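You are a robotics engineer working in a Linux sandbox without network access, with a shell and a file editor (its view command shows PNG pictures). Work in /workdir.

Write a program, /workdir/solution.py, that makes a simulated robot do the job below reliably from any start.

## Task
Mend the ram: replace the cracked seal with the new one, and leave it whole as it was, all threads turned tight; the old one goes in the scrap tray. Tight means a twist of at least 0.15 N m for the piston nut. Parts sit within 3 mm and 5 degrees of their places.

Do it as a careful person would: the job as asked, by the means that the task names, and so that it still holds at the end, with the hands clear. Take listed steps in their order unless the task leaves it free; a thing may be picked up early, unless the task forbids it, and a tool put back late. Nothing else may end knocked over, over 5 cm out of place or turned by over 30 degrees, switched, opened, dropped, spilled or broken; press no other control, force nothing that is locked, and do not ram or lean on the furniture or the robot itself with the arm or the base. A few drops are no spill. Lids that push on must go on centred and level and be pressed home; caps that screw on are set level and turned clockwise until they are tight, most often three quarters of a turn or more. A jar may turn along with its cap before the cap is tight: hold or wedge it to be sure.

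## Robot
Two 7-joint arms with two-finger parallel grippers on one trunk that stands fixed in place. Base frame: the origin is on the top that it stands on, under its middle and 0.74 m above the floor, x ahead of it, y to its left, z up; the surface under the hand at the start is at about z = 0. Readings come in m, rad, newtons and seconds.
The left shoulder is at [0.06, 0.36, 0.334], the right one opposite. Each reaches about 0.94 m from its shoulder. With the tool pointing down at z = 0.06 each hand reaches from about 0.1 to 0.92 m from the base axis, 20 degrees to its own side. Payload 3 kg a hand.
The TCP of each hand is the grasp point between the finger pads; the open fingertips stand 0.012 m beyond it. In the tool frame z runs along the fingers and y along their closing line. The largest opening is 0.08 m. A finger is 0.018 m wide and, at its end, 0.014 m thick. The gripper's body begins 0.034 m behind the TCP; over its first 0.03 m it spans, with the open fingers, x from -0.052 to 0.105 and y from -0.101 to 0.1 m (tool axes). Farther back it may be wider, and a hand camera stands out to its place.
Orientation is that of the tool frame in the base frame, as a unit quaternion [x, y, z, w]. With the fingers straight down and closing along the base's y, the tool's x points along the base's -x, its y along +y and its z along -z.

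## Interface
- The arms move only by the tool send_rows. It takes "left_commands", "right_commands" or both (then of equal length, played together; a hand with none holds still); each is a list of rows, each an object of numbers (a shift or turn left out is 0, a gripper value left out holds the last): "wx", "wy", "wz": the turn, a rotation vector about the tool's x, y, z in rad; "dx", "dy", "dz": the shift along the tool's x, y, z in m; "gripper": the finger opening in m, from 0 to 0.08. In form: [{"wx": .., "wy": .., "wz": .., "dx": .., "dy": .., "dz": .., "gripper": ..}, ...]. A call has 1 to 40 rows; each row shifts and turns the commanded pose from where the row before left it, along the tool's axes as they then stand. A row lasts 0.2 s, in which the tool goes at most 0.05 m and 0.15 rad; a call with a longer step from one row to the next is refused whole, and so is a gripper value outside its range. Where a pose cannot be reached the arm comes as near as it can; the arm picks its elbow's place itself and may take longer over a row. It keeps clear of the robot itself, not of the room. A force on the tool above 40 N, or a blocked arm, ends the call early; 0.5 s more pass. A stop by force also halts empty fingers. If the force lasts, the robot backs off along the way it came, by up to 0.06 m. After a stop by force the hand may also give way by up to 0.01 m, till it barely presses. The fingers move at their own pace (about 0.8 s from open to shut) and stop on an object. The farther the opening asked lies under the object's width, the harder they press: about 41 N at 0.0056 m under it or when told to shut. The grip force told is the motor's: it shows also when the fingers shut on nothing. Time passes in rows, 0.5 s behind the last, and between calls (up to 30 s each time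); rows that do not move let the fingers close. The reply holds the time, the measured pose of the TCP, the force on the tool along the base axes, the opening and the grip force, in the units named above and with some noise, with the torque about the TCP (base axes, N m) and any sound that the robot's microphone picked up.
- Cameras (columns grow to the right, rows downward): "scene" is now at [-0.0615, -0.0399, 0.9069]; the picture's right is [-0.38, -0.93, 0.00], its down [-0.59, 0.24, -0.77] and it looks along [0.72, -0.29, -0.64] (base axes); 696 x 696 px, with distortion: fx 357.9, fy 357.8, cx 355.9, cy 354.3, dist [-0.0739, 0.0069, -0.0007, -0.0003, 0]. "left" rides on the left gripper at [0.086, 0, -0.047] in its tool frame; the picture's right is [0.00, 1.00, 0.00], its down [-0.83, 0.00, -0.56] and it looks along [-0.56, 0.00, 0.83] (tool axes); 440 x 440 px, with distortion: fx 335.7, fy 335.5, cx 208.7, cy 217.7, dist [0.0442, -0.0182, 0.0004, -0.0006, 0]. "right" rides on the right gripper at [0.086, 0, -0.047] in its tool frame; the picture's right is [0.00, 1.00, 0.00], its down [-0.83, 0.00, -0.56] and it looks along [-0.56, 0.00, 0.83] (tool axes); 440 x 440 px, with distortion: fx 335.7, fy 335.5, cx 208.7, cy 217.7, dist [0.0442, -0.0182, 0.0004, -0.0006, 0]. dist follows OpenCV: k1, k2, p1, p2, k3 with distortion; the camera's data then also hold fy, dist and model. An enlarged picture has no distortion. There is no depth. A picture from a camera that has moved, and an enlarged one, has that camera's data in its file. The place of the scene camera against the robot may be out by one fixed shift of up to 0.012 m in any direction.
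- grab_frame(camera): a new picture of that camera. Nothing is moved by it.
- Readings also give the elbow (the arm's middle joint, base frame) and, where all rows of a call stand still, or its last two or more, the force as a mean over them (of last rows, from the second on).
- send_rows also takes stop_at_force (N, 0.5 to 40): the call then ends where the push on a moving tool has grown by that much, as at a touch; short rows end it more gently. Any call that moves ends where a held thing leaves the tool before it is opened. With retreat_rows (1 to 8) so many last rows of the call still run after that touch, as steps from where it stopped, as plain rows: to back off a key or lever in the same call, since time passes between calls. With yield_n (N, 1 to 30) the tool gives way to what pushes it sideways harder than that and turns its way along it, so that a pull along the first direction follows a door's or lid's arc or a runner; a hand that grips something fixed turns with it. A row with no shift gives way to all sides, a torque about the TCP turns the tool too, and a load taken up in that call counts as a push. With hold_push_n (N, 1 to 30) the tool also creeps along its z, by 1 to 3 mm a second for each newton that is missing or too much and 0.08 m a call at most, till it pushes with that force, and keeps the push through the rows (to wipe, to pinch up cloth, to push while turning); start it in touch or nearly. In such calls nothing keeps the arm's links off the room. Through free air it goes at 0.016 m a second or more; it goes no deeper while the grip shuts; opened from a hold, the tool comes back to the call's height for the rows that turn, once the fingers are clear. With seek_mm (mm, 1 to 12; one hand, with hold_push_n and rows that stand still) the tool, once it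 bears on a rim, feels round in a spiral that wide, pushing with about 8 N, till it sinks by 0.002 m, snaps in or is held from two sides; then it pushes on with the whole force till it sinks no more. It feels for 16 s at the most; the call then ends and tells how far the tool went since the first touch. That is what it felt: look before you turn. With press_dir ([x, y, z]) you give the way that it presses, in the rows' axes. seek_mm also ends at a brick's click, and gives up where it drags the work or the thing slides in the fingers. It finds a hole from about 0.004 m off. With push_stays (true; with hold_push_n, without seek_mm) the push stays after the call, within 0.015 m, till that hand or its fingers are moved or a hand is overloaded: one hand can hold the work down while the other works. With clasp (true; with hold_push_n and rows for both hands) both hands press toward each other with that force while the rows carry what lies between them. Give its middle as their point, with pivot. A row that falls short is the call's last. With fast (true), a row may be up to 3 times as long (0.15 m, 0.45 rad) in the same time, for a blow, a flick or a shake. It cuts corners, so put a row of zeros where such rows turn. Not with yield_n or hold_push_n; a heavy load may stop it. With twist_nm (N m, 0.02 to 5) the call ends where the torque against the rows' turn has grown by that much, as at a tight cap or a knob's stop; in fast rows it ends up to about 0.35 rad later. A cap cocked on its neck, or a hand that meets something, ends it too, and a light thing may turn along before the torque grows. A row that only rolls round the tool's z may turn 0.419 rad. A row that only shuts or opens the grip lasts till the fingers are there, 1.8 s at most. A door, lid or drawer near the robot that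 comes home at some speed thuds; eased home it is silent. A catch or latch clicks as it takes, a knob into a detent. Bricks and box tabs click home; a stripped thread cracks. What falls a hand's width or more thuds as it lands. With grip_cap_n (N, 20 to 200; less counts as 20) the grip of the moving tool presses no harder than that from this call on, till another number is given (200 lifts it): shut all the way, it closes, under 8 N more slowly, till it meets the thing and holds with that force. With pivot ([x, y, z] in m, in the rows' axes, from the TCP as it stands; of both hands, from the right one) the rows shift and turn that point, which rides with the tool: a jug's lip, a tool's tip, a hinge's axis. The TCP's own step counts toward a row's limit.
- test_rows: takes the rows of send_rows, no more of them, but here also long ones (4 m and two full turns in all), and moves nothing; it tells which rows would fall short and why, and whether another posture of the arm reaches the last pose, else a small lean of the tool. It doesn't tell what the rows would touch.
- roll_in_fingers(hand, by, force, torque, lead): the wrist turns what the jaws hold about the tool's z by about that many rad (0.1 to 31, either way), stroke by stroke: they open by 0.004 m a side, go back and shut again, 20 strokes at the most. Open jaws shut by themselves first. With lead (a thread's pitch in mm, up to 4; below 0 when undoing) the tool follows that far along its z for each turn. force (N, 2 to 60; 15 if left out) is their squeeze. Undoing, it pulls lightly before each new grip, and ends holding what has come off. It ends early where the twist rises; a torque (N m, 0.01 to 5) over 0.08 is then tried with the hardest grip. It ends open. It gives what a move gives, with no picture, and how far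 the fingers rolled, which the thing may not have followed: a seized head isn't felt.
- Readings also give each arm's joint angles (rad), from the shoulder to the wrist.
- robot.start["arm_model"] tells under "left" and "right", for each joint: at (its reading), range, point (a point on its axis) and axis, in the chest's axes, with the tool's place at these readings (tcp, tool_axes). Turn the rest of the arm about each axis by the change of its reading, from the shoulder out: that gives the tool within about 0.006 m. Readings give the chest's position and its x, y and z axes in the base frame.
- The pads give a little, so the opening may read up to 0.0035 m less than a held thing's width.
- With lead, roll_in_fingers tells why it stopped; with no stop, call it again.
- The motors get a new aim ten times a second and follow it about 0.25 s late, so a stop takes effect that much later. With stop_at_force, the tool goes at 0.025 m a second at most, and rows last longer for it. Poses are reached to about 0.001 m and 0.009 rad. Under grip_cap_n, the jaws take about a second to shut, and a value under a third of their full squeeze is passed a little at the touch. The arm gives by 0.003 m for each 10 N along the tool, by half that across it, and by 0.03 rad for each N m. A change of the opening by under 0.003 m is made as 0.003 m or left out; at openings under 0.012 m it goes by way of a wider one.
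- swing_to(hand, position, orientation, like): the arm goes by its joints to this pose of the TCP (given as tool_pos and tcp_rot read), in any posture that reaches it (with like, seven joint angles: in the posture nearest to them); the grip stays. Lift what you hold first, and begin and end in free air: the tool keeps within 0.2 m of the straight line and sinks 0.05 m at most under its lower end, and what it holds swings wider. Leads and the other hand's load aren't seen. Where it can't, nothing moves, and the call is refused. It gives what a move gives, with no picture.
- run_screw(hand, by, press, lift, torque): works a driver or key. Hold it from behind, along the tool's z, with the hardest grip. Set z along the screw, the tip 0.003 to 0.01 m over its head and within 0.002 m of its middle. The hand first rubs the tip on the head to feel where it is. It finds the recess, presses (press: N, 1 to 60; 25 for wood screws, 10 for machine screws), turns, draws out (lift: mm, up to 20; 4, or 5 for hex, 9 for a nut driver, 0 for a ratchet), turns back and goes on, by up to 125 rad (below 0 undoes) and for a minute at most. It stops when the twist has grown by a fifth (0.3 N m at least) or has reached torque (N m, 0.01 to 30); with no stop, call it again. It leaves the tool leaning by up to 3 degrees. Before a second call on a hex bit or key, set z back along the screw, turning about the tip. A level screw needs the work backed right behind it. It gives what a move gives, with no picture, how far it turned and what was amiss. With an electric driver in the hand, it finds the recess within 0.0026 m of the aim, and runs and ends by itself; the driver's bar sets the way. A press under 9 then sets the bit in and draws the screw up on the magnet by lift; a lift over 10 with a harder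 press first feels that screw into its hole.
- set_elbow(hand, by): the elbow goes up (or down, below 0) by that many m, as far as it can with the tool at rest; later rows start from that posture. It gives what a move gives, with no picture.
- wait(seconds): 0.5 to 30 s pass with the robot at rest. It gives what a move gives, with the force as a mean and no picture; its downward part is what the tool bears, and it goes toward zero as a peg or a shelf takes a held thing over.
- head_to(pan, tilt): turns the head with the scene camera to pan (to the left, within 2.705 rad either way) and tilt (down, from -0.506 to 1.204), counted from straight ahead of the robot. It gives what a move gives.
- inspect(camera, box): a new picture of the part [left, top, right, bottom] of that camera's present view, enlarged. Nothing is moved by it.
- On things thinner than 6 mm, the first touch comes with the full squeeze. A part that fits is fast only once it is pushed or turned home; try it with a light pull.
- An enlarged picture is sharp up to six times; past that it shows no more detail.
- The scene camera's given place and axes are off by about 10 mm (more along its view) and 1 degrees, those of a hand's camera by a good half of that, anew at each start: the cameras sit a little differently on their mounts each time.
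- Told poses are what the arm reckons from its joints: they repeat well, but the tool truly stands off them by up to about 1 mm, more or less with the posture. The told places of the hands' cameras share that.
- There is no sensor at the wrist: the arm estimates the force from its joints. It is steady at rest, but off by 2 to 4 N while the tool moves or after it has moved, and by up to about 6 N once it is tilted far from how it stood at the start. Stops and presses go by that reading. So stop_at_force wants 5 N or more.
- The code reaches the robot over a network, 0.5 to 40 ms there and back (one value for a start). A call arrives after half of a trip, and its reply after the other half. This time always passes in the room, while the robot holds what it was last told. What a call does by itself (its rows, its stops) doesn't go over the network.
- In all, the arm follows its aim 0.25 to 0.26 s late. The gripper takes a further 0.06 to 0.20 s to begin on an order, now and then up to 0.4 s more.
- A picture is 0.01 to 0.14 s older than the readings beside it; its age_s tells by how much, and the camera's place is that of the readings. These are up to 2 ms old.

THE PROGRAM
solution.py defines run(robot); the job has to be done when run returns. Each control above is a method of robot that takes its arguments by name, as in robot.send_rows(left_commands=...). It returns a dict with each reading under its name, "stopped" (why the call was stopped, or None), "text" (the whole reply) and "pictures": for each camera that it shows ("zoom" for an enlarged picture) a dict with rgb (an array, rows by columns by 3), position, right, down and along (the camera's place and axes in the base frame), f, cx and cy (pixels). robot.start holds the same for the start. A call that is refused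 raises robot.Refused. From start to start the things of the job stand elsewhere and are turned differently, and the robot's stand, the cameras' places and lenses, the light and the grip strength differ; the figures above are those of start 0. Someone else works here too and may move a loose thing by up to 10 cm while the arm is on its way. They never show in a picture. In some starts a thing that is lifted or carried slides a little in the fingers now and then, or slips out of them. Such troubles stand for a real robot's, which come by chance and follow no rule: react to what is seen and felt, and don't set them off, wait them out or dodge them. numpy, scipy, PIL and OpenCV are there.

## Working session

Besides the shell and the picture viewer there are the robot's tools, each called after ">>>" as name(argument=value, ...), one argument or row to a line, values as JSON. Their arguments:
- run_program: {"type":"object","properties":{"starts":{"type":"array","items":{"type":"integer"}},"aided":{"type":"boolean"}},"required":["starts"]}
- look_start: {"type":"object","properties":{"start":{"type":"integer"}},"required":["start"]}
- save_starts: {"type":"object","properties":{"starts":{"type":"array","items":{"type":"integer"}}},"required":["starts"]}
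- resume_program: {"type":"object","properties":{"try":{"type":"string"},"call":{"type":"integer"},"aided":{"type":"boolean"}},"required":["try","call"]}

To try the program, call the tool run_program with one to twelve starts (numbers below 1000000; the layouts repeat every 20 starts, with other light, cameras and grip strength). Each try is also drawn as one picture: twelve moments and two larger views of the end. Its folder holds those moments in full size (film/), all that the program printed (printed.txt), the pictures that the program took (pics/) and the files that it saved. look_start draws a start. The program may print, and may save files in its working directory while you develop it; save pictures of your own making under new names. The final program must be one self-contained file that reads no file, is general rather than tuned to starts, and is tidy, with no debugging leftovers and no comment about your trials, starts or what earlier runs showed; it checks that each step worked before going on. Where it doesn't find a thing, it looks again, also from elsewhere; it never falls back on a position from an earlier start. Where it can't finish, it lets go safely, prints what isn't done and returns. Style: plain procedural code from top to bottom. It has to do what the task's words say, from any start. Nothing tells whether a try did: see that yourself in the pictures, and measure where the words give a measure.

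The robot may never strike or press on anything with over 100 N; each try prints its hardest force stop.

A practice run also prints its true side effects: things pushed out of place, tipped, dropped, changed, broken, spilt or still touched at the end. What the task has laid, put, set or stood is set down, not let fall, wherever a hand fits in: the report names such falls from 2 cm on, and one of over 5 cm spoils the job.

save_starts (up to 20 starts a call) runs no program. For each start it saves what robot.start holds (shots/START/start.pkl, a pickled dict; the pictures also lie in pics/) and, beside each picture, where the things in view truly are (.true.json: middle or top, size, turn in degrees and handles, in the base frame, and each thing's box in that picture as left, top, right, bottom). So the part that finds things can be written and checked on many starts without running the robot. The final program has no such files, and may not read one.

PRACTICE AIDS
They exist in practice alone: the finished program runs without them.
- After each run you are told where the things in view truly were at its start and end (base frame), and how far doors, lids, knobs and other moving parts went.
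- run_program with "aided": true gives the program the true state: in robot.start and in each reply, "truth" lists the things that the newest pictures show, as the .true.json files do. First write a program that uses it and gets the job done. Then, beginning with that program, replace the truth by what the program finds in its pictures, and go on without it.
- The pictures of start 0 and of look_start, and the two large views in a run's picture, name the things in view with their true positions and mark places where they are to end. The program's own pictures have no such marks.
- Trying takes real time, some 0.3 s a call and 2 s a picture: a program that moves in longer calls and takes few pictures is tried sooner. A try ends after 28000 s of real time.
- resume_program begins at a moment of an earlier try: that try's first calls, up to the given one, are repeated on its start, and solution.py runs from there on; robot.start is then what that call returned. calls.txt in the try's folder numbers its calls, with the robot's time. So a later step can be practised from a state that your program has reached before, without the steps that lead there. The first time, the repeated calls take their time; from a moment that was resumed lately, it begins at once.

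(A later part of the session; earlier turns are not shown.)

```bash
cd /workdir && cat dev/src/10_head.py dev/src/20_arm.py
```

```text
"""Mend the ram: strip the piston, swap its cracked seal for the new one and build it up again.

The scene camera gives the lie of the bench, the hand cameras (calibrated on the ram) the exact
places. Every move is checked against a model of the arms and of what stands on the bench.
Lengths are in metres, angles in radians; a pose is a pair (position, axes as columns).
"""
import itertools

import cv2
import numpy as np
from scipy.spatial.transform import Rotation

UP = np.array([0.0, 0.0, 1.0])
LEVEL = np.eye(3)
ORIGIN = (np.zeros(3), LEVEL)
OTHER = {'right': 'left', 'left': 'right'}

# The parts: height of the underside when in place, own height, outer and bore radius, how far
# above the underside the fingers end, and the colour.
PARTS = {
    'piston nut': dict(seat=0.1505, height=0.014, outer=0.0125, bore=0.0063, bite=0.003, colour='steel'),
    'thick washer': dict(seat=0.1455, height=0.005, outer=0.016, bore=0.0075, bite=0.0008, colour='steel'),
    'cushion sleeve': dict(seat=0.1255, height=0.020, outer=0.013, bore=0.0075, bite=0.004, colour='brown'),
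    'buffer ring': dict(seat=0.1165, height=0.009, outer=0.019, bore=0.0075, bite=0.002, colour='red'),
    'piston plate': dict(seat=0.1065, height=0.010, outer=0.0245, bore=0.0075, bite=0.002, colour='steel'),
    'guide ring': dict(seat=0.098, height=0.008, outer=0.025, bore=0.0186, bite=0.002, colour='dark'),
    'backing ring': dict(seat=0.092, height=0.006, outer=0.0255, bore=0.0186, bite=0.0017, colour='white'),
    'cracked seal': dict(seat=0.082, height=0.010, outer=0.0255, bore=0.0186, bite=0.0025, colour='brown'),
    'new seal': dict(seat=0.082, height=0.010, outer=0.0257, bore=0.0186, bite=0.002, colour='azure'),
}
NUT, OLD_SEAL, NEW_SEAL = 'piston nut', 'cracked seal', 'new seal'
RINGS = ['thick washer', 'cushion sleeve', 'buffer ring', 'piston plate', 'guide ring', 'backing ring']
ROD_TOP, HUB_TOP, HUB_RADIUS = 0.169, 0.1065, 0.018
NUT_FLATS, PITCH, THREAD_TURNS = 0.019, 0.00175, 6.05
BOLTS = list(itertools.product((-0.063, 0.063), (-0.043, 0.043)))
MAST = [((-0.035, -0.035, 0), (0.035, 0.035, 0.085)), ((-0.11, -0.028, 0.08), (0.075, 0.028, 0.107)),
        ((-0.12, -0.022, 0.1), (0.018, 0.022, 0.4)), ((-0.2, -0.03, 0.4), (-0.015, 0.03, 0.8))]
SHEET_LEAN, SHEET_HEIGHT, TRAY_FLOOR = np.radians(26), 0.297, 0.004

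# Leaning this far, the palm passes the rod and the hand still stays off the bench.
LEAN = np.radians(48)
REST = np.array([0.0, -0.6, -1.2, 2.0, -0.5, 1.5, 0.3])

# The right arm, stretched upright, as balls (link, x, y, z from the shoulder, radius).
# The left arm is its mirror image.
ARM_BALLS = np.array([
    (0, -0.02, 0, -0.27, 0.1), (0, 0, 0, -0.19, 0.07), (1, 0, 0, -0.11, 0.065), (1, 0, -0.07, 0, 0.06),
    (2, 0, 0.07, 0, 0.06), (2, 0, 0, 0.12, 0.065), (3, 0, 0, 0.22, 0.06), (3, 0.08, 0.055, 0.316, 0.058),
    (4, 0.08, -0.055, 0.316, 0.058), (4, 0, 0, 0.41, 0.06), (5, 0, 0.01, 0.48, 0.06), (5, 0, 0.07, 0.55, 0.04),
    (5, 0, 0.085, 0.62, 0.04), (5, 0, 0.075, 0.7, 0.055), (6, 0, 0, 0.7, 0.055), (6, -0.088, 0, 0.665, 0.05),
    (6, -0.088, 0, 0.72, 0.05), (7, -0.088, 0, 0.78, 0.048), (7, -0.088, 0, 0.845, 0.045),
    (7, -0.088, 0.07, 0.835, 0.045), (7, -0.088, -0.07, 0.835, 0.045), (7, 0.002, 0, 0.848, 0.025),
    (7, -0.088, 0.04, 0.9, 0.022), (7, -0.088, -0.04, 0.9, 0.022)])
BALL_LINK = ARM_BALLS[:, 0].astype(int)
BALL_RADIUS = ARM_BALLS[:, 4]
ROOMY = 0.03   # more room than this is no better
EDGE = 0.06    # change of log colour per pixel that makes an edge

STATE = {}     # the robot, its last readings, and how the job stands
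ARMS = {}      # for each hand: the arm's model, what it holds, where it finds the ram
MOUNT = {}     # for each camera: its shift and turn on its mount
WOOD = {}      # for each camera: the colour of the bench
FIXED = {}     # poses of the ram, the leaflet, the tray, the block and the tube
LYING = {}     # poses of the loose parts on the bench


class Unfinished(Exception):
    """The job cannot be carried on."""


# ---------------------------------------------------------------- geometry

def turned(vector):
    return Rotation.from_rotvec(vector).as_matrix()


def turn_of(matrix):
    return Rotation.from_matrix(matrix).as_rotvec()


def unit(vector):
    return vector / np.maximum(np.linalg.norm(vector, axis=-1, keepdims=True), 1e-12)


def wrapped(angle, period=2 * np.pi):
    return (angle + period / 2) % period - period / 2


def heading(angle):
    return np.stack([np.cos(angle), np.sin(angle), 0 * angle], -1)


def bearing(vector):
    return np.arctan2(vector[..., 1], vector[..., 0])


def circle_of(count):
    return np.arange(count) * 2 * np.pi / count


def pointing(azimuth, lean):
    """Tool axes with the fingers leaning from straight down toward an azimuth, camera in front."""
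    ahead = heading(azimuth)
    x = ahead * np.cos(lean) + UP * np.sin(lean)
    z = ahead * np.sin(lean) - UP * np.cos(lean)
    return np.stack([x, np.cross(z, x), z], -1)


def facing(axis):
    """Axes whose z is the given one, turned as little as can be from level."""
    across = np.cross(UP, axis)
    size = np.linalg.norm(across, axis=-1, keepdims=True)
    return turned(unit(across + [1e-9, 0, 0]) * np.arctan2(size, axis[..., 2:]))


def tilt_of(axes):
    return float(np.arccos(min(1.0, abs(axes[2, 2]))))


def solid(pose, low, high, margin, radius=0.0, wall=None):
    """A box in a pose's axes; a radius rounds it outward in x and y, a wall makes it hollow."""
    low, high = np.array(low, float), np.array(high, float)
    return dict(middle=pose[0] + pose[1] @ (low + high) / 2, axes=pose[1], half=(high - low) / 2,
                margin=margin, radius=radius, wall=wall)


def round_solid(pose, low, high, radius, margin, wall=None):
    return solid(pose, (0, 0, low), (0, 0, high), margin, radius, wall)


def distance(points, thing):
    """Signed distance of points from a solid."""
    x, y, z = np.moveaxis(np.abs((points - thing['middle']) @ thing['axes']) - thing['half'], -1, 0)
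    flat = np.hypot(np.maximum(x, 0), np.maximum(y, 0)) + np.minimum(np.maximum(x, y), 0) - thing['radius']
    if thing['wall']:
        flat = np.maximum(flat, -flat - thing['wall'])
    return np.hypot(np.maximum(flat, 0), np.maximum(z, 0)) + np.minimum(np.maximum(flat, z), 0)


def room_for(points, radii, solids):
    """For each set of balls, the least room to the solids beyond their margins."""
    room = np.full(len(points), ROOMY)
    if not len(points):
        return room
    middle = points.mean(1)
    reach = (np.linalg.norm(points - middle[:, None], axis=2) + radii).max()
    for thing in solids:
        near = distance(middle, thing) < reach + ROOMY + thing['margin']
        if near.any():
            room[near] = np.minimum(room[near], (distance(points[near], thing) - radii).min(1) - thing['margin'])
    return room


def skin_of(boxes, spacing):
    """Points on the faces of boxes."""
    points = []
    for box in boxes:
        grid = np.array(list(itertools.product(*[np.linspace(-1, 1, int(2 * half / spacing) + 2) for half in box['half']])))
        points.append(box['middle'] + (grid[(np.abs(grid) == 1).any(1)] * box['half']) @ box['axes'].T)
    return np.vstack(points)


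def hand_boxes(pose):
    """The gripper's body with its camera, for a pose of the tool."""
    camera = (pose[0] + pose[1] @ (0.086, 0, -0.047), pose[1] @ turned((0, -0.594, 0)))
    boxes = [((-0.02, -0.102, -0.06), (0.02, 0.102, -0.034)), ((-0.03, -0.102, -0.1), (0.03, 0.102, -0.06)),
             ((-0.052, -0.016, -0.08), (-0.03, 0.016, -0.0455)), ((0.03, -0.006, -0.1), (0.085, 0.006, -0.066)),
             ((-0.042, -0.042, -0.155), (0.042, 0.042, -0.1)), ((-0.022, -0.09, -0.135), (0.022, 0.09, -0.1))]
    return [solid(pose, low, high, 0.0) for low, high in boxes] + [solid(camera, (-0.013, -0.013, -0.025), (0.013, 0.013, 0.001), 0.0)]


def finger_boxes(pose, opening):
    boxes = []
    for side, (width, thickness, back, front) in itertools.product(
            (1, -1), ((0.009, 0.014, -0.009, 0.012), (0.01, 0.02, -0.02, -0.009), (0.0105, 0.027, -0.036, -0.02))):
        near, far = sorted((side * opening / 2, side * (opening / 2 + thickness)))
        boxes.append(solid(pose, (-width, near, back), (width, far, front), 0.0))
    return boxes


HAND_SKIN = skin_of(hand_boxes(ORIGIN), 0.013)


# ---------------------------------------------------------------- what stands on the bench

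def part_solids(name, pose, margin=0.002):
    """A part's pose is that of its middle."""
    top, outer, bore = PARTS[name]['height'] / 2, PARTS[name]['outer'], PARTS[name]['bore']
    steps = [(top, NUT_FLATS / 2), (0.002 - top, outer)] if name == NUT else [(top, outer)]
    return [round_solid(pose, -top, height, radius, margin, radius - bore) for height, radius in steps]


def seated(name, ram):
    return ram[0] + UP * (PARTS[name]['seat'] + PARTS[name]['height'] / 2), ram[1]


def stack_solids(ram):
    """The rod with all that is on it."""
    return ([round_solid(ram, 0.03, ROD_TOP, 0.005, 0.006), round_solid(ram, 0.06, 0.082, 0.025, 0.004),
             round_solid(ram, 0.06, HUB_TOP, HUB_RADIUS, 0.004)]
            + [thing for name in STATE['on rod'] for thing in part_solids(name, seated(name, ram), 0.004)])


def sheet_of(leaflet):
    return leaflet[0], leaflet[1] @ turned((-SHEET_LEAN, 0, 0))


def solids_of(name, pose):
    """What stands fast on the bench, as solids."""
    if name == 'ram':
        return ([solid(pose, (-0.075, -0.055, 0), (0.075, 0.055, 0.012), 0.002),
                 solid(pose, (-0.04, -0.026, 0), (0.04, 0.026, 0.038), 0.003),
                 solid(pose, (-0.033, -0.033, 0), (0.033, 0.033, 0.031), 0.002)]
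                + [round_solid((pose[0] + pose[1] @ (*bolt, 0), LEVEL), 0, 0.02, 0.006, 0.002) for bolt in BOLTS])
    if name == 'leaflet':
        return [solid(sheet_of(pose), (-0.21, 0, 0), (0.21, 0.06, SHEET_HEIGHT), 0.012),
                solid(pose, (-0.21, 0.13, 0), (0.21, 0.195, 0.2), 0.012)]
    if name == 'tray':
        return [solid(pose, (-0.07, -0.055, 0), (0.07, 0.055, 0.032), 0.003, wall=0.003)]
    if name == 'block':
        return [solid(pose, (-0.04, -0.04, 0), (0.04, 0.04, 0.01), 0.0015), round_solid(pose, 0, 0.016, 0.015, 0.0015)]
    return [solid(pose, (-0.125, -0.04, 0), (0.125, 0.04, 0.09), 0.015)]


def bench_solids(without=()):
    """All that a hand has to keep clear of, the head's mast included, but for the things named."""
    solids = [round_solid(ORIGIN, 0, 0.055, 0.05, 0.005)] + [solid(ORIGIN, low, high, 0.007) for low, high in MAST if 'mast' not in without]
    for name, pose in FIXED.items():
        solids += solids_of(name, pose) * (name not in without)
    if 'ram' in FIXED and 'stack' not in without:
        solids += stack_solids(FIXED['ram'])
    return solids + [thing for name, pose in LYING.items() if name not in without for thing in part_solids(name, pose)]

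# ---------------------------------------------------------------- the arms

def load_arm(hand, start):
    model, chest = start['arm_model'][hand], np.array(start['chest position'])
    low, high = np.array(model['range']).T
    arm = ARMS[hand] = dict(
        at=np.array(model['at']), low=low, high=high, point=np.array(model['point']) + chest,
        axis=unit(np.array(model['axis'])), tcp=np.array(model['tcp']) + chest,
        tool=turned(turn_of(np.array(model['tool_axes']).T)), ram=None, holds=None)
    arm['shoulder'] = arm['point'][0]
    turns, shifts = links(hand, np.zeros((1, 7)))
    upright = arm['shoulder'] + ARM_BALLS[:, 1:4] * (1, 1 if hand == 'right' else -1, 1)
    arm['balls'] = np.einsum('kji,kj->ki', turns[0, BALL_LINK], upright - shifts[0, BALL_LINK])


def links(hand, joints):
    """How each link is turned and shifted from where the arm's model has it."""
    arm = ARMS[hand]
    own = turned(((joints - arm['at'])[..., None] * arm['axis']).reshape(-1, 3)).reshape(-1, 7, 3, 3)
    slide = arm['point'] - np.einsum('nkij,kj->nki', own, arm['point'])
    turns, shifts = np.tile(LEVEL, (len(joints), 8, 1, 1)), np.zeros((len(joints), 8, 3))
    for k in range(7):
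        shifts[:, k + 1] = shifts[:, k] + (turns[:, k] @ slide[:, k, :, None])[..., 0]
        turns[:, k + 1] = turns[:, k] @ own[:, k]
    return turns, shifts


def tool_at(hand, joints):
    turns, shifts = links(hand, np.atleast_2d(joints))
    return turns[:, 7] @ ARMS[hand]['tcp'] + shifts[:, 7], turns[:, 7] @ ARMS[hand]['tool']


def balls_at(hand, joints):
    turns, shifts = links(hand, np.atleast_2d(joints))
    return np.einsum('nkij,kj->nki', turns[:, BALL_LINK], ARMS[hand]['balls']) + shifts[:, BALL_LINK]


def strain(hand, joints):
    """How awkward postures are (near the joints' ends, twisted, or with a straight wrist), and its slope."""
    arm = ARMS[hand]
    above, below = np.exp((arm['low'] - joints) / 0.15), np.exp((joints - arm['high']) / 0.15)
    cost, slope = 3 * (above + below).sum(1), 20 * (below - above)
    straight = np.exp(-(joints[:, 5] / 0.25) ** 2)
    slope[:, 2] += 0.6 * joints[:, 2]
    slope[:, 5] -= 32 * joints[:, 5] * straight
    return cost + 0.3 * joints[:, 2] ** 2 + straight, slope


def solve_joints(hand, places, axes, joints, steps, ease=0.15):
    """Joint angles for tool poses, from given ones on, and whether they get there."""
    arm = ARMS[hand]
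    joints = np.array(joints, float)
    for step in range(steps + 1):
        turns, shifts = links(hand, joints)
        tcp = turns[:, 7] @ arm['tcp'] + shifts[:, 7]
        miss = np.hstack([places - tcp, 0.3 * turn_of(axes @ (turns[:, 7] @ arm['tool']).transpose(0, 2, 1))])
        if step == steps:
            return joints, np.linalg.norm(miss, axis=1) < 0.002
        about = np.einsum('nkij,kj->nki', turns[:, :7], arm['axis'])
        through = np.einsum('nkij,kj->nki', turns[:, :7], arm['point']) + shifts[:, :7]
        effect = np.concatenate([np.cross(about, tcp[:, None] - through), 0.3 * about], 2)
        relief = -ease * np.clip(strain(hand, joints)[1], -1, 1) * (step < 0.7 * steps)
        rest = miss - np.einsum('nki,nk->ni', effect, relief)
        change = relief + (effect @ np.linalg.solve(effect.transpose(0, 2, 1) @ effect + 2e-4 * np.eye(6), rest[..., None]))[..., 0]
        joints += change * np.minimum(1, 0.5 / np.maximum(np.abs(change).max(1, keepdims=True), 1e-9))
        joints = np.clip(joints, arm['low'] + 0.03, arm['high'] - 0.03)


def first_guesses(hand, places, axes):
    """Three postures for each pose to start from, with the last joint already rolled about right."""
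    arm = ARMS[hand]
    swing = bearing(places - 0.2 * axes[:, :, 2] - arm['shoulder']) * arm['axis'][0, 2]
    guesses = []
    for twist, bend in ((0.0, 1.3), (2.0, 0.8), (-2.0, 0.8)):
        joints = np.column_stack([swing, np.tile((0.2, 0, 2.2, twist, bend, 0), (len(places), 1))])
        wanted = tool_at(hand, joints)[1].transpose(0, 2, 1) @ axes
        roll = np.arctan2(wanted[:, 1, 0] - wanted[:, 0, 1], wanted[:, 0, 0] + wanted[:, 1, 1]) * roll_sense(hand)
        middle = (arm['low'][6] + arm['high'][6]) / 2
        joints[:, 6] = middle + wrapped(roll - middle)
        guesses.append(joints)
    return guesses


def roll_sense(hand):
    return np.sign(ARMS[hand]['axis'][6] @ ARMS[hand]['tool'][:, 2])


def hand_room(places, axes, opening, solids, load=()):
    """Room round the hand and its load; none if it would go into the bench."""
    skin = np.vstack([HAND_SKIN, skin_of(finger_boxes(ORIGIN, opening), 0.007), *load])
    rooms = []
    for first in range(0, len(places), 500):
        points = places[first:first + 500, None] + skin @ axes[first:first + 500].transpose(0, 2, 1)
        above = (points[:, :len(HAND_SKIN), 2].min(1) > 0.003) & (points[:, :, 2].min(1) > -0.002)
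        rooms.append(np.where(above, room_for(points, 0.0, solids), -1))
    return np.concatenate(rooms)


def gaps(balls, these, others, those):
    apart = np.linalg.norm(balls[:, these, None] - others[:, None, those], axis=3)
    return (apart - BALL_RADIUS[these, None] - BALL_RADIUS[those]).min((1, 2))


def arm_room(hand, joints, solids, other):
    """Room round the arm: to the bench and its things, to itself, and to the other arm's posture."""
    balls, others = balls_at(hand, joints), balls_at(OTHER[hand], other)
    arm = (BALL_LINK > 2) & (BALL_LINK < 7)
    return np.min([room_for(balls[:, arm], BALL_RADIUS[arm] + 0.008, solids),
                   (balls[:, arm, 2] - BALL_RADIUS[arm]).min(1) - 0.01,
                   gaps(balls, BALL_LINK >= 6, balls, BALL_LINK <= 3) - 0.012,
                   gaps(balls, BALL_LINK < 7, others, BALL_LINK >= 0) - 0.015,
                   gaps(balls, BALL_LINK == 7, others, BALL_LINK < 7) - 0.015], 0)


def tightness(room):
    return np.where(room > 0, 2 * (1 - np.minimum(room, ROOMY) / ROOMY) ** 2, np.inf)


def postures(hand, places, axes, opening, solids, like=None):
    """The easiest posture for each tool pose, and its cost (infinite where there is none)."""
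    cost = tightness(hand_room(places, axes, opening, solids))
    best, least = np.zeros((len(places), 7)), np.full(len(places), np.inf)
    free = np.flatnonzero(np.isfinite(cost) & (np.linalg.norm(places - ARMS[hand]['shoulder'], axis=1) < 0.97))
    if not len(free):
        return best, least
    guesses = first_guesses(hand, places[free], axes[free]) if like is None else [np.broadcast_to(like, best.shape)[free]]
    for guess in guesses:
        joints, there = solve_joints(hand, places[free], axes[free], guess, 40 if like is None else 20)
        total = np.where(there, cost[free] + strain(hand, joints)[0] + tightness(arm_room(hand, joints, solids, REST)), np.inf)
        better = total < least[free]
        best[free[better]], least[free[better]] = joints[better], total[better]
    return best, least
```

```bash
cd /workdir && cat dev/src/30_move.py dev/src/40_see.py
```

```text
# ---------------------------------------------------------------- moving

def call(control, **arguments):
    reply = getattr(STATE['robot'], control)(**arguments)
    if 'left_tool_pos' in reply:
        STATE['readings'] = reply
    return reply


def pose_of(hand):
    readings = STATE['readings']
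    return np.array(readings[hand + '_tool_pos']), Rotation.from_quat(readings[hand + '_tcp_rot']).as_matrix()


def joints_of(hand):
    return np.array(STATE['readings'][hand + '_joint angles'])


def opening_of(hand):
    return STATE['readings'][hand + '_opening']


def shifted(pose, vector):
    return pose[0] + vector, pose[1]


def line(start, end, step=0.035, long_way=False):
    """Poses from one (left out) to another; the turn about the vertical goes the short or the long way."""
    spin = wrapped(bearing(end[1][:, 1]) - bearing(start[1][:, 1]))
    spin -= 2 * np.pi * np.sign(spin) * long_way
    rest = turn_of(start[1].T @ turned(-UP * spin) @ end[1])
    count = int(np.ceil(max(np.linalg.norm(end[0] - start[0]) / step, (abs(spin) + np.linalg.norm(rest)) / 0.14, 1e-3)))
    return [(start[0] + (end[0] - start[0]) * share, turned(UP * spin * share) @ start[1] @ turned(rest * share))
            for share in np.arange(1, count + 1) / count]


def rows_through(poses):
    return [dict(zip(('dx', 'dy', 'dz', 'wx', 'wy', 'wz'), map(float, [*(b[0] - a[0]) @ a[1], *turn_of(a[1].T @ b[1])])))
            for a, b in zip(poses, poses[1:])]


def send(hand, rows, **options):
    """Plays rows; tells whether they ran to their end."""
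    for first in range(0, len(rows), 40):
        if call('send_rows', **{hand + '_commands': rows[first:first + 40]}, **options)['stopped']:
            return False
    return True


def within_reach(hand, poses):
    """The robot's own word on a path that begins where the hand is."""
    rows = rows_through(poses[:-1:len(poses) // 39 + 1] + poses[-1:])
    return 'fall short' not in call('test_rows', **{hand + '_commands': rows})['text']


def move(hand, goal, step=0.03, **options):
    start = pose_of(hand)
    return send(hand, rows_through([start] + line(start, goal, step)) + [{}], **options)


def lift(hand, height, step=0.03, **options):
    return move(hand, shifted(pose_of(hand), UP * height), step, **options)


def settle(hand, goal, within=0.0003):
    """Takes out what the arm falls short of a pose."""
    for _ in range(4):
        place, axes = pose_of(hand)
        if np.linalg.norm(goal[0] - place) < within and np.linalg.norm(turn_of(axes.T @ goal[1])) < 0.012:
            break
        move(hand, goal, 0.01)


def open_to(hand, opening):
    send(hand, [{'gripper': float(min(opening, 0.08))}])
    ARMS[hand]['holds'] = None


def load_of(hand):
    """Points round the part that the hand holds, in tool axes."""
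    if not ARMS[hand]['holds']:
        return []
    name, (place, axes) = ARMS[hand]['holds']
    rim = PARTS[name]['outer'] * heading(circle_of(16))
    return [place + (rim * size + UP * side * PARTS[name]['height'] / 2) @ axes.T for side in (1, -1) for size in (1, 0.5)]


def surroundings(hand, without=()):
    other = pose_of(OTHER[hand])
    return bench_solids(without) + hand_boxes(other) + finger_boxes(other, opening_of(OTHER[hand]))


def follow(hand, joints, poses, solids, room=0.0):
    """The posture at the end of a path, or None where the arm can't follow it freely."""
    places, axes = map(np.array, zip(*poses))
    rooms = hand_room(places, axes, opening_of(hand), solids, load_of(hand))
    if rooms.min() < min(room, rooms[0] - 0.001, max(rooms[-1] - 0.001, 0)):
        return None
    track = [joints]
    for k in range(1, len(poses)):
        following, there = solve_joints(hand, places[k:k + 1], axes[k:k + 1], [track[-1]], 4, 0.02)
        if not there[0] or np.abs(following[0] - track[-1]).max() > 0.7:
            return None
        track.append(following[0])
    rooms = arm_room(hand, np.array(track), solids, joints_of(OTHER[hand]))
    return track[-1] if rooms.min() > min(-0.005, rooms[0] - 0.002) else None


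def glide(hand, goal, joints):
    """Goes up, across and down to a pose, as low as there is room; tells whether it got there."""
    start, solids = pose_of(hand), surroundings(hand)
    floor = max(start[0][2], goal[0][2])
    for long_way, height in itertools.product((False, True), [0.0, floor] + [z for z in (0.08, 0.13, 0.21, 0.26, 0.33, 0.4) if z > floor]):
        over = [shifted(pose, UP * max(height - pose[0][2], 0)) for pose in (start, goal)]
        path = [start] + line(start, over[0]) + [over[0]] + line(over[0], over[1], long_way=long_way) + [over[1]] + line(over[1], goal)
        end = follow(hand, joints_of(hand), path, solids, 0.012)
        if end is not None and np.abs(end - joints).max() < 1.5 and within_reach(hand, path):
            return send(hand, rows_through(path)) and np.linalg.norm(pose_of(hand)[0] - goal[0]) < 0.01
    return False


def ways_up(hand, pose, joints):
    """Paths from a pose up into free air, with the posture at their end."""
    outward = heading(bearing(pose[0] - ARMS[hand]['shoulder']))
    solids = surroundings(hand)
    for height, out in itertools.product((0.35, 0.3), (0.0, -0.08, 0.08, -0.16)):
        half = shifted(pose, UP * max(0.0, 0.12 - pose[0][2]))
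        top = shifted(pose, UP * max(0.0, height - pose[0][2]) + outward * out)
        path = [pose] + line(pose, half) + line(half, top)
        end = follow(hand, joints, path, solids)
        if end is not None:
            yield path, end


def swing(hand, goal, joints):
    """Goes by the joints to a pose in free air."""
    between = np.linspace(joints_of(hand), joints, 30)
    if hand_room(*tool_at(hand, between), 0.08, bench_solids()).min() < 0:
        return False
    try:
        return not call('swing_to', hand=hand, position=goal[0].tolist(), like=joints.tolist(),
                        orientation=Rotation.from_matrix(goal[1]).as_quat().tolist())['stopped']
    except STATE['robot'].Refused:
        return False


def rise(hand):
    """Brings the hand up into free air."""
    if pose_of(hand)[0][2] > 0.33:
        return True
    for path, _ in ways_up(hand, pose_of(hand), joints_of(hand)):
        if within_reach(hand, path):
            return send(hand, rows_through(path))
    return False


def ready_posture(hand, turn):
    joints = np.array([turn, -0.3, 0.0, 1.9, 0.0, 1.5, 0.0])
    return tuple(value[0] for value in tool_at(hand, joints)), joints


def travel(hand, goal, joints):
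    """Takes the hand to a pose, in about the given posture; tells whether it got there."""
    load = ARMS[hand]['holds']
    if glide(hand, goal, joints):
        return True
    if (load and not still_holds(hand)) or not rise(hand):
        return False
    for path, top in itertools.islice(ways_up(hand, goal, joints), 2):
        if swing(hand, path[-1], top) or (swing(hand, *ready_posture(hand, (top[0] + joints_of(hand)[0]) / 2)) and swing(hand, path[-1], top)):
            return glide(hand, goal, joints)
    return False


def rest(hand):
    """Takes the arm off to its side, out of the work and out of the head's view."""
    goal = tuple(value[0] for value in tool_at(hand, REST))
    if np.abs(joints_of(hand) - REST).max() < 0.3:
        return
    if not rise(hand):
        lift(hand, 0.33 - pose_of(hand)[0][2], stop_at_force=10)
    if not (swing(hand, goal, REST) or (swing(hand, *ready_posture(hand, 0.0)) and swing(hand, goal, REST))):
        raise Unfinished(f'the {hand} arm finds no way to its side')


def still_holds(hand):
    load = ARMS[hand]['holds']
    if load and STATE['readings'][hand + '_grasp_force'] > 8 and opening_of(hand) > 1.2 * PARTS[load[0]]['outer']:
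        return True
    ARMS[hand]['holds'] = None
    return False


# ---------------------------------------------------------------- pictures

def picture(camera, box=None):
    """A new picture as log colours, with its camera and what of the hand is in the way."""
    reply = call('grab_frame', camera=camera) if box is None else call('inspect', camera=camera, box=box)
    return view_of(camera, next(iter(reply['pictures'].values())))


def view_of(camera, shot):
    colours = np.log(cv2.GaussianBlur(np.asarray(shot['rgb'], np.float32), (0, 0), 0.8) + 12)
    screens = [] if camera == 'scene' else finger_boxes(pose_of(camera), opening_of(camera) - 0.003)
    return dict(camera=camera, colours=colours, focal=np.array([shot['f'], shot.get('fy', shot['f'])]),
                centre=np.array([shot['cx'], shot['cy']]), lens=np.array(shot.get('dist', [0.0] * 5)),
                place=np.array(shot['position']), screens=screens, fields={},
                axes=turned(turn_of(np.column_stack([shot['right'], shot['down'], shot['along']]))))


def eye_of(view):
    """The camera's pose, corrected for how it sits on its mount."""
    mount = MOUNT[view['camera']]
    return view['place'] + view['axes'] @ mount[:3], view['axes'] @ turned(mount[3:])


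def project(view, points):
    place, axes = eye_of(view)
    local = (points - place) @ axes
    depth = np.maximum(local[..., 2], 0.01)
    x, y = np.clip(local[..., 0] / depth, -1.6, 1.6), np.clip(local[..., 1] / depth, -1.6, 1.6)
    k1, k2, p1, p2, _ = view['lens']
    square = x * x + y * y
    swell = 1 + square * (k1 + k2 * square)
    return np.stack([x * swell + 2 * p1 * x * y + p2 * (square + 2 * x * x),
                     y * swell + 2 * p2 * x * y + p1 * (square + 2 * y * y)], -1) * view['focal'] + view['centre']


def in_frame(view, pixels):
    return ((pixels > 3) & (pixels < len(view['colours']) - 4)).all(-1)


def sample(image, pixels):
    """Values of an image at pixels (two axes of them); zero outside."""
    return cv2.remap(image, np.ascontiguousarray(pixels, np.float32), None, cv2.INTER_LINEAR)


def pixels_per_metre(view, place):
    eye = eye_of(view)
    return view['focal'][0] / max((place - eye[0]) @ eye[1][:, 2], 0.05)


def close_up(place, radius, view):
    """An enlarged picture from the head of what lies round a place in a full one."""
    size = len(view['colours'])
    half = np.clip(radius * pixels_per_metre(view, place), size / 12, size / 2)
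    middle = np.clip(project(view, place), half, size - half)
    return picture('scene', [int(value) for value in (*(middle - half), *(middle + half))])


def in_sight(eye, points, solids):
    """Which points have nothing between them and a camera's place."""
    length = np.linalg.norm(eye - points, axis=-1)
    way, free = (eye - points) / length[:, None], np.ones(len(points), bool)
    for thing in solids:
        size = np.linalg.norm(thing['half'] + [thing['radius'], thing['radius'], 0])
        nearest = ((thing['middle'] - points) * way).sum(1)
        near = free & (np.linalg.norm(points + way * nearest[:, None] - thing['middle'], axis=1) < size)
        if near.any():
            steps = np.clip(nearest[near, None] + np.linspace(-size, size, 60), 0.001, length[near, None])
            free[near] = (distance(points[near, None] + steps[..., None] * way[near, None], thing) > -0.0004).all(1)
    return free


def tones(view, colours):
    """Redness, blueness and lightness of log colours, counted from those of the bench's wood."""
    red, green, blue = np.moveaxis(colours - WOOD[view['camera']], -1, 0)
    return red - green, blue - green, green


def has_colour(view, colour):
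    """A picture that is 1 where the view has a colour."""
    if colour not in view['fields']:
        red, blue, light = tones(view, cv2.GaussianBlur(view['colours'], (0, 0), 0.8))
        grey = (red < -0.1) & (red > -0.4) & (blue > 0.15) & (blue < 0.5)
        view['fields'][colour] = {
            'wood': (np.abs(red - 0.02) < 0.12) & (blue > -0.2) & (blue < 0.15) & (np.abs(light + 0.1) < 0.6),
            'blue': blue - red > 0.8, 'azure': (blue - red > 0.8) * np.where(blue + light > 0.5, 1, 0.4),
            'red': (red > 0.28) & (blue > 0.08),
            'orange': (red > 0.3) & (blue < 0.0), 'brown': (red > -0.1) & (red < 0.3) & (blue < -0.08),
            'steel': grey, 'dark': (red < -0.1) & (blue > 0.15) & (light < -0.25), 'white': grey & (light > -0.15)}[colour].astype(np.float32)
    return view['fields'][colour]


def learn_wood(view, middle):
    spots = grid_round(middle, 0.3, 0.01)
    pixels = project(view, spots)
    colours = sample(view['colours'], pixels[None])[0][in_frame(view, pixels)]
    warmth = colours[:, 0] - colours[:, 2]
    low, high = np.percentile(warmth, (50, 90))
    WOOD[view['camera']] = np.median(colours[(warmth >= low) & (warmth <= high)], 0)


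def grid_round(middle, radius, step):
    ticks = np.arange(-round(radius / step), round(radius / step) + 1) * step
    spots = np.stack(np.broadcast_arrays(ticks[:, None], ticks[None], 0.0), -1).reshape(-1, 3)
    return middle + spots[np.linalg.norm(spots, axis=1) <= radius + 1e-9]


# ---------------------------------------------------------------- outlines, and laying them on pictures

def rim(radius, height, count, middle=(0, 0)):
    """An outline is an array of points, each with the edge's direction."""
    angles = circle_of(count)
    return np.stack([radius * heading(angles) + (*middle, height), heading(angles + np.pi / 2)], 1)


def polygon(corners, count):
    corners = np.array(corners, float)
    sides = np.roll(corners, -1, 0) - corners
    points = corners[:, None] + sides[:, None] * np.linspace(0.12, 0.88, count)[:, None]
    return np.stack([points, np.broadcast_to(unit(sides)[:, None], points.shape)], 2).reshape(-1, 2, 3)


def oblong(x, y, height, count, middle=(0, 0)):
    return polygon(np.array([(x, y, 0), (-x, y, 0), (-x, -y, 0), (x, -y, 0)]) + (*middle, height), count)


def hexagon(height, count):
    return polygon(NUT_FLATS / np.sqrt(3) * heading(circle_of(6) + np.pi / 6) + UP * height, count)


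def placed(outline, pose):
    return outline @ pose[1].T + [pose[0], (0, 0, 0)]


def edge_field(view, blur):
    """How clearly, and which way, edges run at each pixel (as a doubled angle)."""
    if blur not in view['fields']:
        down, across = np.gradient(view['colours'], axis=(0, 1))
        xx, yy, xy = (across * across).sum(2), (down * down).sum(2), (across * down).sum(2)
        field = np.dstack([yy - xx, -2 * xy]) / (xx + yy + EDGE ** 2)[..., None]
        view['fields'][blur] = cv2.GaussianBlur(field, (0, 0), blur)
    return view['fields'][blur]


def edge_scores(view, outline, places, axes, slack):
    """For one turn and many places: how well an outline lies on edges, give or take some slack."""
    field = edge_field(view, round(max(0.6, 0.5 * slack * pixels_per_metre(view, places.mean(0))), 1))
    points, along = np.moveaxis(outline @ axes.T, 1, 0)
    scores = []
    for first in range(0, len(places), 4000):
        spots = places[first:first + 4000, None] + points
        pixels = project(view, spots)
        x, y = np.moveaxis(unit(project(view, spots + 1e-3 * along) - pixels), -1, 0)
        found = sample(field, pixels)
        scores.append((found[..., 0] * (x * x - y * y) + found[..., 1] * 2 * x * y).mean(1))
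    return np.concatenate(scores)


def colour_shares(view, colour, points, places):
    """For many places: the share of some points round each that show a colour."""
    return np.concatenate([[]] + [sample(has_colour(view, colour), project(view, places[first:first + 4000, None] + points)).mean(1)
                                  for first in range(0, len(places), 4000)])


def colour_scores(view, patches, places, axes):
    """A patch is a colour, points of a thing that show it, and the share of them that has to."""
    return np.mean([colour_shares(view, colour, points @ axes.T, places) for colour, points, _ in patches], 0)


def best_poses(views, outline, patches, choices, slack, count, apart):
    """The few poses, some way apart, that lay an outline and its colours best. A choice is (places, axes)."""
    ranked = []
    for places, axes in choices:
        for colour, points, share in patches:
            places = places[colour_shares(views[0], colour, points @ axes.T, places) > share]
        if len(places):
            scores = sum(edge_scores(view, outline, places, axes, slack) + 0.5 * colour_scores(view, patches, places, axes) for view in views)
            ranked += [(scores[k], (places[k], axes)) for k in np.argsort(-scores)[:20]]
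    poses = []
    for _, pose in sorted(ranked, key=lambda entry: -entry[0]):
        if len(poses) < count and all(np.linalg.norm(pose[0] - other[0]) + 0.025 * np.linalg.norm(pose[1][:, 2] - other[1][:, 2]) > apart
                                      for other in poses):
            poses.append(pose)
    return poses


def match_edges(view, outline, reach):
    """For each point of an outline: the nearest clear edge across it, its normal and its strength."""
    pixels = project(view, outline[:, 0])
    along = unit(project(view, outline[:, 0] + 1e-4 * outline[:, 1]) - pixels)
    normals = along[:, ::-1] * (1, -1)
    steps = np.arange(-reach - 1, reach + 1.01, 0.5)
    across = np.clip(pixels[:, None] + steps[:, None] * normals[:, None], 0, len(view['colours']) - 1)
    profile = sample(view['colours'], across)
    slope = np.linalg.norm(profile[:, 2:] - profile[:, :-2], axis=2)
    sideways = np.linalg.norm(sample(view['colours'], across + along[:, None] / 2) - sample(view['colours'], across - along[:, None] / 2), axis=2)
    peak = (slope[:, 1:-1] >= np.maximum(slope[:, :-2], slope[:, 2:])) & (slope[:, 1:-1] > 1.7 * sideways[:, 2:-2])
    index = np.argmax(peak * np.sqrt(np.minimum(slope[:, 1:-1], 6 * EDGE)) * np.exp(-(steps[2:-2] / reach) ** 2), 1)
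    each = np.arange(len(index))
    before, strength, after = (slope[each, index + k] for k in range(3))
    offset = steps[index + 2] + np.clip(0.25 * (before - after) / np.minimum(before - 2 * strength + after, -1e-6), -0.5, 0.5)
    return pixels + offset[:, None] * normals, normals, strength * peak[each, index]


def fit(views, outline, body, pose, spread, slack, solids=(), frame=LEVEL):
    """Lays an outline on the edges of some views, and tells the pose, the share of the outline in
    sight that found an edge, and the share in sight.

    body(pose) gives the solids of the thing itself; spread is how far the pose may be off (shift
    and turn, in the axes of frame); slack is how far away edges are sought at first. Of several
    views each may see the thing a little aside.
    """
    spread = np.r_[spread, np.full(3 * len(views), 0.0007 * (len(views) > 1))]
    free, change = np.flatnonzero(spread), np.zeros(len(spread))

    def pose_with(change, k=None):
        aside = 0 if k is None else change[6 + 3 * k:9 + 3 * k]
        return pose[0] + frame @ change[:3] + aside, turned(frame @ change[3:6]) @ pose[1]

    def misses(change):
        return np.concatenate([((project(views[k], placed(outline[seen], pose_with(change, k))[:, 0]) - targets) * normals).sum(1)
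                               for k, seen, targets, normals, _, _ in matches])

    for share in (1, 0.7, 0.45, 0.25, 0, 0):
        matches = []
        for k, view in enumerate(views):
            edges = placed(outline, pose_with(change, k))
            seen = in_frame(view, project(view, edges[:, 0]))
            seen[seen] = in_sight(eye_of(view)[0], edges[seen, 0], [*body(pose_with(change, k)), *solids, *view['screens']])
            if seen.any():
                reach = max(2.0, round(max(share * slack, 0.0007) * pixels_per_metre(view, pose[0])))
                matches.append((k, seen, *match_edges(view, edges[seen], reach), np.full(seen.sum(), reach)))
        if not matches:
            return pose, 0.0, 0.0
        strength, reach = (np.concatenate([match[k] for match in matches]) for k in (4, 5))
        for _ in range(3):
            miss = misses(change)
            effect = np.column_stack([(misses(change + 1e-5 * np.eye(len(change))[k]) - miss) / 1e-5 for k in free])
            weight = np.minimum(strength / (2 * EDGE), 1) ** 2 / (1 + (3.5 * miss / reach) ** 2) / reach ** 2
            change[free] -= np.linalg.solve(effect.T @ (effect * weight[:, None]) + np.diag(spread[free] ** -2),
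                                            effect.T @ (weight * miss) + change[free] / spread[free] ** 2)
    found = (np.abs(misses(change)) < 0.5 * reach) & (strength > 0.8 * EDGE)
    return pose_with(change), found.mean(), len(found) / len(outline) / len(views)


def best_of(results):
    return max(results, key=lambda result: result[0])


def match(views, looks, body, choices, slack, spread, solids, frame=LEVEL):
    """Finds a thing among some choices of pose; tells how well it matches (from 0 to 1) and its pose."""
    outline, patches = looks[:2]
    results = [(0.0, None)]
    for start in best_poses(views, outline, patches, choices, slack, 2 + 2 * len(views), 1.5 * slack):
        pose, found, seen = fit(views, outline, body, start, spread, 1.3 * slack, solids, frame)
        results.append((min(1, 3 * seen) * (found + colour_scores(views[0], patches, pose[0][None], pose[1])[0]) / 2, pose))
    return best_of(results)
```

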